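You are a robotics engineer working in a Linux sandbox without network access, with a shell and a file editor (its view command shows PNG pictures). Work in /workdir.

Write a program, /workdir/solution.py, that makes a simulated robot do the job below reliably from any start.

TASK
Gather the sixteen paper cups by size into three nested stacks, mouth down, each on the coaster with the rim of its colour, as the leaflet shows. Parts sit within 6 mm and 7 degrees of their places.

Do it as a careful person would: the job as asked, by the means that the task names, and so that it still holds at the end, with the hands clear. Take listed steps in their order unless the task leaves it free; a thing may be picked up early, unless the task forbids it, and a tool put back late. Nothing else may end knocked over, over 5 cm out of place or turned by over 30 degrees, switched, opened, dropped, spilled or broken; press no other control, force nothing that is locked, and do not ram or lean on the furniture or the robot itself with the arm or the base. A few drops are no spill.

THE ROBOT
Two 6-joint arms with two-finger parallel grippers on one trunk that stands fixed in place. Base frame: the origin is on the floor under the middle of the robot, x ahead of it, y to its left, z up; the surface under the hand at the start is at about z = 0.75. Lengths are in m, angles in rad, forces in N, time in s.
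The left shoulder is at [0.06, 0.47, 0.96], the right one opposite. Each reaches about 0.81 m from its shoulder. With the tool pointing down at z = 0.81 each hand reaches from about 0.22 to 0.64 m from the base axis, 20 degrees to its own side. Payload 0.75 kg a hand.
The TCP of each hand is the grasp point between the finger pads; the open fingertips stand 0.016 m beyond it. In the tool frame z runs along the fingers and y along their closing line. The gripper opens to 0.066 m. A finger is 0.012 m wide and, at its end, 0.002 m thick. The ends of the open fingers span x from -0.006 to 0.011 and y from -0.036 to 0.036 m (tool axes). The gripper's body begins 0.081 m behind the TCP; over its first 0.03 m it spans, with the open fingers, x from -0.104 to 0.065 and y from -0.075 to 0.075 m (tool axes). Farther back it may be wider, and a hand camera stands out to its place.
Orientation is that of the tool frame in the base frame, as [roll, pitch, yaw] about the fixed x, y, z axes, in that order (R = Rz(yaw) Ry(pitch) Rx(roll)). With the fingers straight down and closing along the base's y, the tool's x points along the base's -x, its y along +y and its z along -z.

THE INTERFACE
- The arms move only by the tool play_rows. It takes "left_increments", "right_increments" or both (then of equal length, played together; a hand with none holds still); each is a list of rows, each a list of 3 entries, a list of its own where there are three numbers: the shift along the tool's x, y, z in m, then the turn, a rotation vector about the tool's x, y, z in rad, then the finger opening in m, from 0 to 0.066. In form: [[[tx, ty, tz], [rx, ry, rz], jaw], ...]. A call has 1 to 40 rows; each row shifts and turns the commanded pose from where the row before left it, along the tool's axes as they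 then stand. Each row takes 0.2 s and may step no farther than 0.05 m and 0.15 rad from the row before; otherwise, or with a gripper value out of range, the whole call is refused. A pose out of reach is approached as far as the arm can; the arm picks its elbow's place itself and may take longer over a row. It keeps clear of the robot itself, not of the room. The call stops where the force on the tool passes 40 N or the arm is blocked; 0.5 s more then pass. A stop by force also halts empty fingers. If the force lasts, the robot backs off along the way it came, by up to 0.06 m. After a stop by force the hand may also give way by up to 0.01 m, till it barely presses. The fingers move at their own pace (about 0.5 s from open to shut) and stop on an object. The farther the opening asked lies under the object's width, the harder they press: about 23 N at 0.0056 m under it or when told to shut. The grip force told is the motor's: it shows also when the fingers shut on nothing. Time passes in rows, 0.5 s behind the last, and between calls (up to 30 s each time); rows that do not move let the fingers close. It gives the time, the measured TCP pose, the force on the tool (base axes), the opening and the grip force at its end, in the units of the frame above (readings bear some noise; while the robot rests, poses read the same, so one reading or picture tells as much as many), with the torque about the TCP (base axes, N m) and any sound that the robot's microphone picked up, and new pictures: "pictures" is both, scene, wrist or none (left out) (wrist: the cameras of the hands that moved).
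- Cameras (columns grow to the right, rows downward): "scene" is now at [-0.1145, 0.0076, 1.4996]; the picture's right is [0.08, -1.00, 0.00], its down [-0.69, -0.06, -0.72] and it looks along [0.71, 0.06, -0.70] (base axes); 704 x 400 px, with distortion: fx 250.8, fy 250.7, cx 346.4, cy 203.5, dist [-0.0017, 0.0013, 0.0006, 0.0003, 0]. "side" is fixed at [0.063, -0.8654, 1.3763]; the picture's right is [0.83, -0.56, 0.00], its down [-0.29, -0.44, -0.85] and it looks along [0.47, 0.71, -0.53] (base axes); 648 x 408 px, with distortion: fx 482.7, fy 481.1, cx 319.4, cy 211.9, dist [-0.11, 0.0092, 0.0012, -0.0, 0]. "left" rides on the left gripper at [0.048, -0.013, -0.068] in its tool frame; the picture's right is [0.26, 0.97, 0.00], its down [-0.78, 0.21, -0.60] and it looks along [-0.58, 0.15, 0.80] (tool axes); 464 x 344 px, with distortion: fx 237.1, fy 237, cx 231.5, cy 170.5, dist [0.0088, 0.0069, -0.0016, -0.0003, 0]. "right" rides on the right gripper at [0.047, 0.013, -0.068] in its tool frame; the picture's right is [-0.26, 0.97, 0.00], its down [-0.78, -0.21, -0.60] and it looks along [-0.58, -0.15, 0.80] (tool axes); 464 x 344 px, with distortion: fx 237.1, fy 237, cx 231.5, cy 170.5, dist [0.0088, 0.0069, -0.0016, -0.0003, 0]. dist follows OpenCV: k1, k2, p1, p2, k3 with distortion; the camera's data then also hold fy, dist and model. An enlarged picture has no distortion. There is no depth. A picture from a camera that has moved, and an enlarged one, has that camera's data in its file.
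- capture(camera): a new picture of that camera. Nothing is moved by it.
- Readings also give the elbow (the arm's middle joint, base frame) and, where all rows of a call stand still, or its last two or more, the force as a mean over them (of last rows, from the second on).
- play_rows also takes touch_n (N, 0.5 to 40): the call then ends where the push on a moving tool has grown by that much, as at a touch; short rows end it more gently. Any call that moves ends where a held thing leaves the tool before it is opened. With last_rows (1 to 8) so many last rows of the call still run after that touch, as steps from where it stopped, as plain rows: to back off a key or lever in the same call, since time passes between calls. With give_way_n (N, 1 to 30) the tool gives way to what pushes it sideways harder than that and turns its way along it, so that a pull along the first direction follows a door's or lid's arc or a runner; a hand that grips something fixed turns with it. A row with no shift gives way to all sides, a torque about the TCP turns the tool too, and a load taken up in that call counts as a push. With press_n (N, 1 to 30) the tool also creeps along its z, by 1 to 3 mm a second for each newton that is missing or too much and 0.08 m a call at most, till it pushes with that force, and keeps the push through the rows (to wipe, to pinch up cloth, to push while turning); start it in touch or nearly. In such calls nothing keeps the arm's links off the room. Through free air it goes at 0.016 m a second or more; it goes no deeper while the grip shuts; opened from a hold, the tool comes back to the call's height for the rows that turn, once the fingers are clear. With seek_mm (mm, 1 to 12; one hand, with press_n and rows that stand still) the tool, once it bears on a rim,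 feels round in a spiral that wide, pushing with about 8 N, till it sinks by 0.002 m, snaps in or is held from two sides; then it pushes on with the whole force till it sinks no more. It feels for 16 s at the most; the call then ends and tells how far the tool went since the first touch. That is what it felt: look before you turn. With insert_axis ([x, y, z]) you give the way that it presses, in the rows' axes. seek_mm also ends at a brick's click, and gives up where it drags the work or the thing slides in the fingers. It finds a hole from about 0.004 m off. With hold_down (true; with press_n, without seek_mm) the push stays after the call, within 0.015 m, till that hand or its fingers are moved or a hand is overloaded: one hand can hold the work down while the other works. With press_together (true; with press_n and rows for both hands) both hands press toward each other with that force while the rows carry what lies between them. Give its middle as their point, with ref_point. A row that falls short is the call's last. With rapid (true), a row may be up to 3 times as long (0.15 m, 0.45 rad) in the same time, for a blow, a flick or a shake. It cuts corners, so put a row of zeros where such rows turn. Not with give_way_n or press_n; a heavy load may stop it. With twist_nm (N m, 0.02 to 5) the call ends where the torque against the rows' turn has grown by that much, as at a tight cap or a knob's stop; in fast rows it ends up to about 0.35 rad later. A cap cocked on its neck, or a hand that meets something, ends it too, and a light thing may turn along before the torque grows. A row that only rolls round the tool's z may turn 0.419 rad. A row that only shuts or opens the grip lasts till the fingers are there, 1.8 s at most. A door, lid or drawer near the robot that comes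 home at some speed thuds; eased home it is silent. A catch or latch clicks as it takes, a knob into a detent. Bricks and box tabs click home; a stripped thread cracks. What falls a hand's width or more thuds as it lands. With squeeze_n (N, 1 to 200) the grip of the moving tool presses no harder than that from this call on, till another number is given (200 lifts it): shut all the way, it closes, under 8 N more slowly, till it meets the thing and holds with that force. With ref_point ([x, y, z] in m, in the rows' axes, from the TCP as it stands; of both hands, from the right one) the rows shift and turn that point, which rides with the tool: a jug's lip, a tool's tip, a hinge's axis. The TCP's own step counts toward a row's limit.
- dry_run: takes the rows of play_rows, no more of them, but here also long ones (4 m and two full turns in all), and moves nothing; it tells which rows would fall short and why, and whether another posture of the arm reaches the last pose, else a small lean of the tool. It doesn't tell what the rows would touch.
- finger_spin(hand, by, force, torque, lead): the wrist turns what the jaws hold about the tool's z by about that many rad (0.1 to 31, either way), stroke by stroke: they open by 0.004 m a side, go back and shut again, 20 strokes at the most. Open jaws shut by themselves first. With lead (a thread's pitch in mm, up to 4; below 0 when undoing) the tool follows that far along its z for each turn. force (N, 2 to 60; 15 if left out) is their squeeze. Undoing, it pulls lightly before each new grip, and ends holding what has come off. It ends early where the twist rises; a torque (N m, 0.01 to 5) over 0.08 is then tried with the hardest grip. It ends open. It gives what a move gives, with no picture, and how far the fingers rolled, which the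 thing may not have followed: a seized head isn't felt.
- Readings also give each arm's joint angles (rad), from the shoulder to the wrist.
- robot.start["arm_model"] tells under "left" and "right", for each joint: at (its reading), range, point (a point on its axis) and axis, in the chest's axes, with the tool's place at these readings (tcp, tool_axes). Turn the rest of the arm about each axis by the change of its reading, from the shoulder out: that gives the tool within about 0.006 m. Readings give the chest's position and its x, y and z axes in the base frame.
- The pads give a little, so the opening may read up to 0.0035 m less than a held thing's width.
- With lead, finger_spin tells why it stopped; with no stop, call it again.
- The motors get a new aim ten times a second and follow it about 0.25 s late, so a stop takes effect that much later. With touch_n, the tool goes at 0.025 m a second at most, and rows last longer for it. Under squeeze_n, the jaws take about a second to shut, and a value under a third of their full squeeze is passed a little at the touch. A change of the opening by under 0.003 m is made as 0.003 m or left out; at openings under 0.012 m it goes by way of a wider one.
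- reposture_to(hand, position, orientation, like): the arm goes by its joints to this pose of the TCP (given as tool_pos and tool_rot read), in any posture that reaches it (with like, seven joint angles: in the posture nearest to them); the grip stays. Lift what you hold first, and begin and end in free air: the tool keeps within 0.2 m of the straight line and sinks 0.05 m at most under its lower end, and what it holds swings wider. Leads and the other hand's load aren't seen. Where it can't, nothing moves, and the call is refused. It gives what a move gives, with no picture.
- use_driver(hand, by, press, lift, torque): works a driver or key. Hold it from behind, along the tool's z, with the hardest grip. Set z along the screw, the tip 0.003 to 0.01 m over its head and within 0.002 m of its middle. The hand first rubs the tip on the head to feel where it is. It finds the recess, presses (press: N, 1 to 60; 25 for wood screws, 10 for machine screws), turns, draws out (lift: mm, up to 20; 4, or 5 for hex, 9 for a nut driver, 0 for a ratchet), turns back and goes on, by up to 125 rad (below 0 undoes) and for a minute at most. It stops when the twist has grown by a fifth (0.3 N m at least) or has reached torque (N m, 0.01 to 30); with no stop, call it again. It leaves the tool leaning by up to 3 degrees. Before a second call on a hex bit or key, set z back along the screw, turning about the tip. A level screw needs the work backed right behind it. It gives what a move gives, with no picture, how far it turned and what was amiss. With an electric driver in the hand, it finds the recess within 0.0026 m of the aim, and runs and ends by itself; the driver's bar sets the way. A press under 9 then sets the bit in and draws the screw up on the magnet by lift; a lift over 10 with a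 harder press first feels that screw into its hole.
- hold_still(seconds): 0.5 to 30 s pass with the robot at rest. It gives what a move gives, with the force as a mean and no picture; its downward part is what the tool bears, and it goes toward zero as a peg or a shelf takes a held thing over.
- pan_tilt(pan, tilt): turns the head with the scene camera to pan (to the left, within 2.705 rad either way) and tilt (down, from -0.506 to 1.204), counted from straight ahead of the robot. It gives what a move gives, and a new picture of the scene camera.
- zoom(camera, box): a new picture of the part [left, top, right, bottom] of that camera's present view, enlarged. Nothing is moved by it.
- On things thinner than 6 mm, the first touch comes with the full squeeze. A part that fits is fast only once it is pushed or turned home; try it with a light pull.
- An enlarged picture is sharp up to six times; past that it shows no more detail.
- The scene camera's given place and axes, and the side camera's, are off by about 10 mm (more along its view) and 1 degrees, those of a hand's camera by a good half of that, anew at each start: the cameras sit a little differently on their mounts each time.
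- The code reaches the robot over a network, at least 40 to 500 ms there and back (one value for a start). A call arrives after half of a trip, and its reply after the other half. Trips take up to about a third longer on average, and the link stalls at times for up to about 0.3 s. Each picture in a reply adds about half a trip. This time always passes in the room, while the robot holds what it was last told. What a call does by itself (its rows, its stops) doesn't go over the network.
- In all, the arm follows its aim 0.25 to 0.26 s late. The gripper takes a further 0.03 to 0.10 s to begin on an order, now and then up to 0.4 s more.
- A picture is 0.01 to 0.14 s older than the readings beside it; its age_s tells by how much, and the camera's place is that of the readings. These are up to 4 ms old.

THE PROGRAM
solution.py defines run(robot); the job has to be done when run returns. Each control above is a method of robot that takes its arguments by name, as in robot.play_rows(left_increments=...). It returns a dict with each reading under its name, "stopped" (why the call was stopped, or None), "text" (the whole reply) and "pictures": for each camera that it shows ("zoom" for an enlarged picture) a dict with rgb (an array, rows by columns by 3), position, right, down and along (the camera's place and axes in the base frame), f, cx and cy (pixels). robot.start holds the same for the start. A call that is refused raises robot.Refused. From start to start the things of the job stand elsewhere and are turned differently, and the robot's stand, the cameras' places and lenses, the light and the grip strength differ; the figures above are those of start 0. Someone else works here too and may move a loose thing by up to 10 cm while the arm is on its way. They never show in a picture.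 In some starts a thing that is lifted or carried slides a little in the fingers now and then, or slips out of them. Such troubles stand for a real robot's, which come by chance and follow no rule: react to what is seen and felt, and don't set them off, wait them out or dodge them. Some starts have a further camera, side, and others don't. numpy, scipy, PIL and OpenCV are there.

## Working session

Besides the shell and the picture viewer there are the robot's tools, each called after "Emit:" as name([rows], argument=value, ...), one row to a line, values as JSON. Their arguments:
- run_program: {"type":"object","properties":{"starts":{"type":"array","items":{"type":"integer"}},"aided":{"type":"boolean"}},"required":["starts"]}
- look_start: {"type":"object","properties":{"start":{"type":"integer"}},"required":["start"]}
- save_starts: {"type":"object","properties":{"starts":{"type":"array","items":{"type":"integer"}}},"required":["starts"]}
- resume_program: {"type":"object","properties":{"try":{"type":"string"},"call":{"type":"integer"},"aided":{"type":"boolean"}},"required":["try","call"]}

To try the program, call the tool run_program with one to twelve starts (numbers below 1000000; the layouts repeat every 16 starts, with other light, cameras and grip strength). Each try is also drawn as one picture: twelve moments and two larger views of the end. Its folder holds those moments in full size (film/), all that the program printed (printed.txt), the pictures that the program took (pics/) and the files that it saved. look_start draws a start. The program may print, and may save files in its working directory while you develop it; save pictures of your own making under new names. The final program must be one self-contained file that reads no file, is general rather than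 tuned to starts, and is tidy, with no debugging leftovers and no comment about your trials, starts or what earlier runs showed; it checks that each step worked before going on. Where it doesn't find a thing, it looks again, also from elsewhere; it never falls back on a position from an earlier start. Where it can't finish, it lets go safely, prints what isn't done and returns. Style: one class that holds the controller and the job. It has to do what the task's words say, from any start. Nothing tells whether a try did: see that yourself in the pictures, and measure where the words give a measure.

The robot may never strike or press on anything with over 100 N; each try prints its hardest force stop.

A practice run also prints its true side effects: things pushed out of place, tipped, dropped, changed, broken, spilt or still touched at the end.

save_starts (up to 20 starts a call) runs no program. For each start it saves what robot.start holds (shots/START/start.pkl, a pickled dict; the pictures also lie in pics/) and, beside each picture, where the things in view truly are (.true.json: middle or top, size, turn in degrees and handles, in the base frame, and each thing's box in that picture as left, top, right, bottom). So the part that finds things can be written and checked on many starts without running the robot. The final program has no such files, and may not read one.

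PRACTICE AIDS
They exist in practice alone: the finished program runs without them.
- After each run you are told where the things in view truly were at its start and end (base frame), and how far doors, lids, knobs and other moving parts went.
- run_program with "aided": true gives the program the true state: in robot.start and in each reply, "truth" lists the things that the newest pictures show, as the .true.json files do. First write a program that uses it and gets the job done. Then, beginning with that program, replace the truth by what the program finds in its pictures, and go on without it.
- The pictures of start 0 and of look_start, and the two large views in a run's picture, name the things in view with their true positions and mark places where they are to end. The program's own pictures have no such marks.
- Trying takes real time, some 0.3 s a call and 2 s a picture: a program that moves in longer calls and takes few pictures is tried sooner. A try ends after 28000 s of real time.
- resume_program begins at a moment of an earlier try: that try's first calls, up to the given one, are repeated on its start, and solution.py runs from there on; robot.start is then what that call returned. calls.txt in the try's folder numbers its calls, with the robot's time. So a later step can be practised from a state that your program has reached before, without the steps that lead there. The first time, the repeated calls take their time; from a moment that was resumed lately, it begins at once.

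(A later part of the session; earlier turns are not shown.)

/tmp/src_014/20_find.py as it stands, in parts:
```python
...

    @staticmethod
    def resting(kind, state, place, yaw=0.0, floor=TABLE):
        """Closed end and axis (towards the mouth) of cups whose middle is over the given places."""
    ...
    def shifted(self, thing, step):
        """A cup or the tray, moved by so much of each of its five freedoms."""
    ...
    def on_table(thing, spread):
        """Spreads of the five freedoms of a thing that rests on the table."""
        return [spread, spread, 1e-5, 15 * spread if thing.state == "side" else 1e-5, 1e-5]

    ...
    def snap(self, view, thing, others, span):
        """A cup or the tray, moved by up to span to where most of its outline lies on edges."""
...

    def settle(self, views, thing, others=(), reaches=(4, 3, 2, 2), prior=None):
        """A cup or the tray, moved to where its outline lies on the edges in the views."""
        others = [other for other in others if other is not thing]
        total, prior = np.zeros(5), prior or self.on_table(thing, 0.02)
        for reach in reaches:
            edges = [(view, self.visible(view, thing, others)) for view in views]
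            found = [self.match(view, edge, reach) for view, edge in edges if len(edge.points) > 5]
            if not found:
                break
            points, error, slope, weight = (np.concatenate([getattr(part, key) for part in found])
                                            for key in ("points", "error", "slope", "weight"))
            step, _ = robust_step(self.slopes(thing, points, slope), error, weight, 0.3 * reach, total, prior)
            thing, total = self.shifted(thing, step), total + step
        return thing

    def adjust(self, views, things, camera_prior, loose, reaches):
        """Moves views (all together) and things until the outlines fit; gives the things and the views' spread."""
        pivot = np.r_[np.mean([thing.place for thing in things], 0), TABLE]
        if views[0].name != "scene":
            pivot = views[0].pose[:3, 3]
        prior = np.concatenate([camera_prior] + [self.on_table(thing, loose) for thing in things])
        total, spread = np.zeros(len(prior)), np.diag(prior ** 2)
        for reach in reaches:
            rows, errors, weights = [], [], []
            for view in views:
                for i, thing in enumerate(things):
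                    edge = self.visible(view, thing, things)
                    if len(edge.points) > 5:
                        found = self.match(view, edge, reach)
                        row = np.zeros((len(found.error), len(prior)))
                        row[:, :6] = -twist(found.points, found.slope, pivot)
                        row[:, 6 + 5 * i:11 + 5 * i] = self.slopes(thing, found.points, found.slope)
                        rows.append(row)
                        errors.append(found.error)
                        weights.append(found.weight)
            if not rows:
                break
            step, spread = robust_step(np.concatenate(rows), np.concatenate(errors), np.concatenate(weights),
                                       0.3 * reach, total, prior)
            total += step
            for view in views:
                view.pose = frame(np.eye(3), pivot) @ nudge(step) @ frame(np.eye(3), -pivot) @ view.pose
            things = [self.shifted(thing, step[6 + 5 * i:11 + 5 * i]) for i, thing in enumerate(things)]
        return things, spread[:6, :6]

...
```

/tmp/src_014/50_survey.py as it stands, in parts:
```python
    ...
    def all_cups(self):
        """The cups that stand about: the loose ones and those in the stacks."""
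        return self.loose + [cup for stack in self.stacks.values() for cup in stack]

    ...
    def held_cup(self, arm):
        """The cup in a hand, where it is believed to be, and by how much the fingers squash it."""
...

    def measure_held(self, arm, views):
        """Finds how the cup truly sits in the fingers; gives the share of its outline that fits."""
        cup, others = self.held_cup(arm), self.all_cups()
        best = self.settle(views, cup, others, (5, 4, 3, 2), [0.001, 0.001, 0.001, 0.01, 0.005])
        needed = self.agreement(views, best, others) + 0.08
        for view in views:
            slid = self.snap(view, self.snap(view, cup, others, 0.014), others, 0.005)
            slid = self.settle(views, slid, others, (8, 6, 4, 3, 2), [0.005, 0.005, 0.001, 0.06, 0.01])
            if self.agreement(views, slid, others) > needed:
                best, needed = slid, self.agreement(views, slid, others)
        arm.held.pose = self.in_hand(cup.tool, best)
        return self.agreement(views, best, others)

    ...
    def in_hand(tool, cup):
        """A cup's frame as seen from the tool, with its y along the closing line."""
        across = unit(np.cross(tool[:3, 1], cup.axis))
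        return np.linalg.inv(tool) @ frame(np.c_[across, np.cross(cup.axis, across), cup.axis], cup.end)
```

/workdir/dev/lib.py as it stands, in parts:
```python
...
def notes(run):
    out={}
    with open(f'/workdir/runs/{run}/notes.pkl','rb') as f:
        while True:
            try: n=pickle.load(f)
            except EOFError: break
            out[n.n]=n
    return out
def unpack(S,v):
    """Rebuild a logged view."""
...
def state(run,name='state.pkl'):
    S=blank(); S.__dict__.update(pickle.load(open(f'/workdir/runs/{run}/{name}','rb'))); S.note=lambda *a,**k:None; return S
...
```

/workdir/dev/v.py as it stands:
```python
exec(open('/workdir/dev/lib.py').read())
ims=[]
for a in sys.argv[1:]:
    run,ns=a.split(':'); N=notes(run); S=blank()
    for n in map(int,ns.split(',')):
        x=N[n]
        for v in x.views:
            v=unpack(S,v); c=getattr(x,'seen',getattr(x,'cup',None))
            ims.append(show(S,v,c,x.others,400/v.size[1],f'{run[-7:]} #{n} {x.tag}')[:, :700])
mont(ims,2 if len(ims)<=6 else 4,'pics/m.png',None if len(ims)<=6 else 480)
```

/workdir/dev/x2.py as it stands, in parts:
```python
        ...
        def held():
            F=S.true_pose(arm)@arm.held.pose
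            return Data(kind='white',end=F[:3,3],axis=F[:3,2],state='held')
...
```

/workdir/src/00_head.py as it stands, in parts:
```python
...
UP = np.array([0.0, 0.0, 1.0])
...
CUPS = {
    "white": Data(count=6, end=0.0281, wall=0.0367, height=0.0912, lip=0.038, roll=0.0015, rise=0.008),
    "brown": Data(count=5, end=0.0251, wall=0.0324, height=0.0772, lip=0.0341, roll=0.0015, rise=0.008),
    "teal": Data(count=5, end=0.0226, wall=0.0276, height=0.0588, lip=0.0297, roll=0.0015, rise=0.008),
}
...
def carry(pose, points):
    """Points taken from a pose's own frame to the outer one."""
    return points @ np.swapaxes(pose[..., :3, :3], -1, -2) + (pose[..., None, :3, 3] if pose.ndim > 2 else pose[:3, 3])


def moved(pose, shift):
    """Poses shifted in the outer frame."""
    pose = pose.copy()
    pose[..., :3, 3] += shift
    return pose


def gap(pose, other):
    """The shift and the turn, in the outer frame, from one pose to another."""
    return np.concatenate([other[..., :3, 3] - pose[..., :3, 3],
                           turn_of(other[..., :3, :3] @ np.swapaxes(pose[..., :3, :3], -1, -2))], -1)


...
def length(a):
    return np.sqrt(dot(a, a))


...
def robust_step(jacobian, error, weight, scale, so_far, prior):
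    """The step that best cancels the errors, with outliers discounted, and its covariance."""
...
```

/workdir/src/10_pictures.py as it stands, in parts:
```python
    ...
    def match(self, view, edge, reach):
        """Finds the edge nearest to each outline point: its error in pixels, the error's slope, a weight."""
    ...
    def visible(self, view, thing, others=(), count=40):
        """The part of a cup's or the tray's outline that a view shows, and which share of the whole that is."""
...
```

View /workdir/pics/m.png

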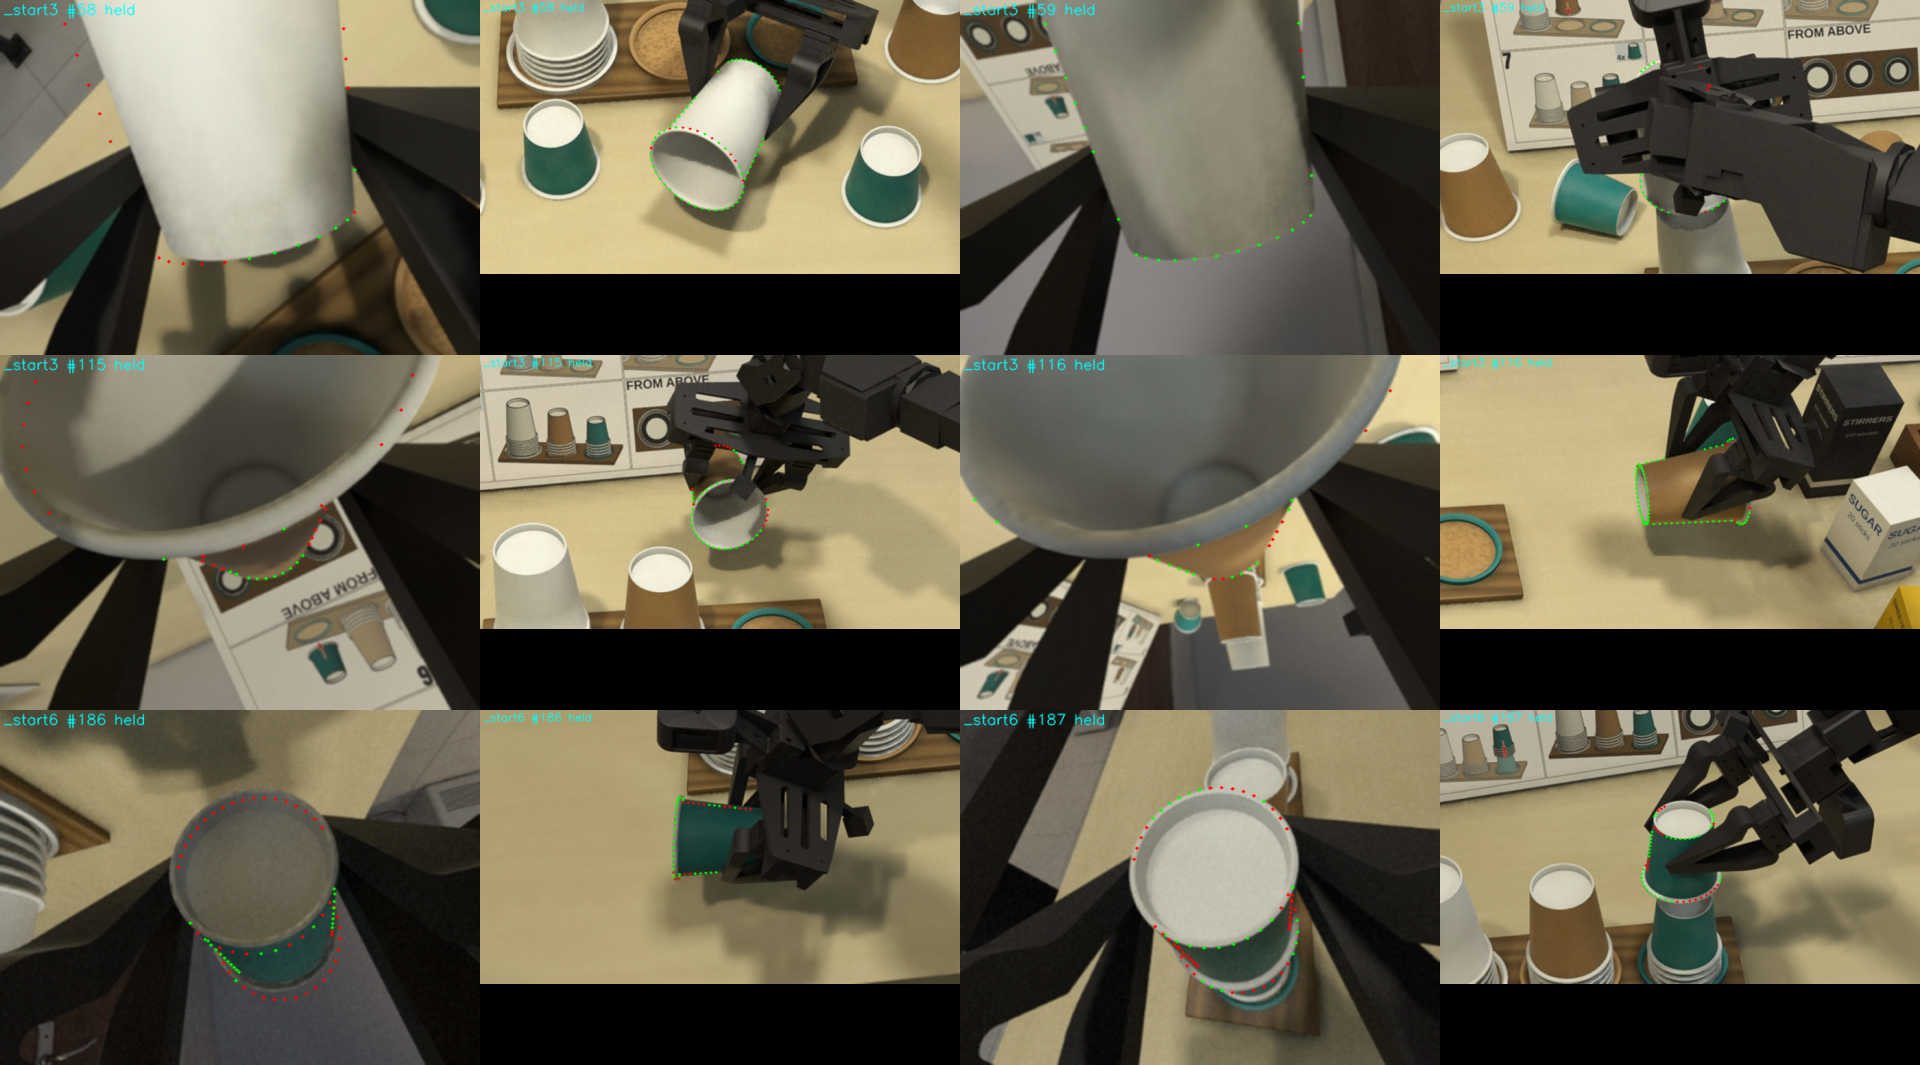

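```bash
cd /workdir && python - <<'EOF'
p='src/20_find.py'; s=open(p).read()
a=s.index("    def settle("); b=s.index("    def adjust(")
s=s[:a]+'''    def settle(self, views, thing, others=(), reaches=(4, 3, 2, 2), prior=None, play=1e-6):
        """A cup or the tray, moved to where its outline lies on the edges; the last view may shift by about play."""
        others = [other for other in others if other is not thing]
        total, prior = np.zeros(8), (prior or self.on_table(thing, 0.02)) + [play] * 3
        for reach in reaches:
            edges = [(view, self.visible(view, thing, others)) for view in views]
            found = [(self.match(view, edge, reach), view is views[-1]) for view, edge in edges if len(edge.points) > 5]
            if not found:
                break
            slopes = np.vstack([np.c_[self.slopes(thing, part.points, part.slope), -part.slope * last] for part, last in found])
            error, weight = np.hstack([(part.error, part.weight) for part, _ in found])
            step, _ = robust_step(slopes, error, weight, 0.3 * reach, total, prior)
            thing, total = self.shifted(thing, step[:5]), total + step
            views[-1].pose = moved(views[-1].pose, step[5:])
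        return thing

'''+s[b:]
open(p,'w').write(s)
p='src/50_survey.py'; s=open(p).read()
a=s.index("    def measure_held("); b=s.index("    @staticmethod\n    def in_hand")
s=s[:a]+'''    def measure_held(self, arm, hand, head):
        """Finds how the cup sits in the fingers and how far the arm is off; gives the share of outline that fits."""
        cup, others, best = self.held_cup(arm), self.all_cups(), -np.inf
        tries = [(cup, [0.001, 0.001, 0.001, 0.015, 0.005], 0.08)]
        for view in (hand, head):
            slid = self.snap(view, self.snap(view, cup, others, 0.016), others, 0.005)
            tries.append((slid, [0.005, 0.005, 0.001, 0.06, 0.01], 0))
        for start, prior, favour in tries:
            views = [hand, Data(**vars(head))]
            seen = self.settle(views, start, others, (8, 6, 4, 3, 2), prior, 0.0015)
            agreement = self.agreement(views, seen, others)
            if agreement + favour > best:
                best, fitting = agreement + favour, agreement
                arm.held.pose, arm.held.drift = self.in_hand(cup.tool, seen), gap(views[1].pose, head.pose)[:3]
        return fitting

'''+s[b:]
open(p,'w').write(s)
EOF
cat > dev/t20.py <<'EOF'
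exec(open('/workdir/dev/lib.py').read())
for run in sys.argv[1:]:
    N=notes(run); S=state(run); R=[]; prev=None
    for n,x in N.items():
        if x.tag!='held': prev=None; continue
        V=[unpack(S,v) for v in x.views]
        i=int(V[0].name=='right'); arm=S.arms[i]
        S.loose=x.others; S.true_pose=lambda a,q=None: x.tools[i]; S.reply={arm.name+'_gripper_width':x.widths[i]}
        before=x.before if prev is None else prev
        arm.held=Data(kind=x.cup.kind,pose=before)
        ag=S.measure_held(arm,*V); m=CUPS[x.cup.kind].height*UP
        slid=length(carry(arm.held.pose,m)-carry(before,m))
        R.append([ag,x.agreement,slid*1000,x.slid*1000,*(1000*arm.held.drift)])
        if slid>0.003 or ag<0.6 or x.slid>0.0035: print(run,n,x.cup.kind,'first' if prev is None else '',np.round(R[-1],2))
        prev=arm.held.pose
    print(np.mean(R,0),np.std(R,0))
EOF
export OMP_NUM_THREADS=1; python dev/t20.py 014_start0 014_start3 > /tmp/a.txt & python dev/t20.py 014_start6 014_start9; wait; cat /tmp/a.txt; python dev/v.py 014_start9:112,113,115 014_start6:77,80 014_start3:87
```

```text
014_start6 58 white first [ 0.88  0.78  1.49  4.    1.16 -1.3   1.95]
014_start6 77 brown  [ 0.56  0.42  0.71  0.53 -0.03 -2.5  -0.32]
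014_start6 78 brown  [ 0.57  0.43  0.22  0.12 -0.46 -2.07 -0.49]
014_start6 79 brown  [ 0.58  0.42  0.34  0.13 -0.15 -2.67 -0.81]
014_start6 80 brown  [ 0.54  0.42  0.86  0.87  0.04 -2.14 -0.09]
014_start6 86 brown  [ 0.76  0.65  0.89  5.    0.75 -0.33  0.67]
014_start6 179 teal  [ 0.76  0.64  4.06  0.6   0.87 -1.02  0.77]
014_start6 186 teal first [0.8  0.53 6.65 7.7  1.36 2.96 2.03]
014_start6 187 teal  [ 0.69  0.69  2.33  3.66 -1.26  0.3   0.35]
[ 0.8356  0.7159  0.783   1.0352  0.4352 -0.6293  0.424 ] [0.0962 0.1264 0.9421 1.1216 0.8045 1.1876 0.7436]
014_start9 103 brown first [ 0.79  0.74  3.45  3.2  -2.02 -1.53 -0.75]
014_start9 104 brown  [ 0.88  0.84  3.76  3.67 -1.44 -0.37  1.27]
014_start9 113 brown  [ 0.38  0.24  0.59  1.37 -0.89  0.62 -0.67]
014_start9 114 brown  [ 0.36  0.24  0.4   0.79 -0.31  0.69 -0.33]
014_start9 115 brown  [ 0.39  0.37  0.15  0.17 -0.25 -0.06 -0.07]
014_start9 116 brown  [ 0.25  0.24  0.15  0.3  -0.11 -0.29  0.  ]
014_start9 153 teal  [ 0.87  0.67  1.58  4.4  -1.54 -0.66 -0.74]
014_start9 185 teal first [0.84 0.84 3.62 3.03 0.48 0.48 0.85]
[ 0.8344  0.7646  0.6007  0.7823 -0.5128 -0.2749 -0.0015] [0.1211 0.1289 0.7406 0.7569 0.6538 0.6515 0.6416]
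014_start0 138 teal  [0.89 0.82 3.11 2.57 1.02 0.14 0.36]
014_start0 173 teal first [0.88 0.8  3.58 3.27 0.4  0.23 0.28]
[ 0.8077  0.7369  0.629   0.8313  0.0242 -0.382   0.1277] [0.0937 0.1036 0.7255 0.6197 0.6228 0.6482 0.5515]
014_start3 5 white  [ 0.86  0.88  0.39  5.8  -2.52 -0.98 -1.9 ]
014_start3 58 white first [0.91 0.76 0.77 6.29 0.22 0.02 2.78]
014_start3 59 white  [0.91 0.89 0.22 5.99 0.28 0.28 0.75]
014_start3 85 brown first [ 0.9   0.75  2.68  3.93 -0.06 -0.57  2.18]
014_start3 86 brown  [ 0.53  0.48  0.48  0.68  0.08 -0.96  0.08]
014_start3 87 brown  [ 0.53  0.48  0.18  0.4   0.03 -0.72  0.01]
014_start3 88 brown  [ 0.54  0.49  0.26  0.33 -0.13 -1.42  0.37]
014_start3 115 brown first [ 0.68  0.55  2.15  5.9   1.21 -0.02  0.85]
014_start3 116 brown  [ 0.93  0.83  0.29  4.59 -0.68 -0.25  0.16]
014_start3 187 teal first [0.82 0.67 3.39 3.68 1.33 0.7  1.5 ]
[ 0.8082  0.7369  0.5861  1.1154  0.0976 -0.1271  0.4169] [0.1117 0.104  0.6454 1.2405 0.6986 0.5417 0.7984]
```

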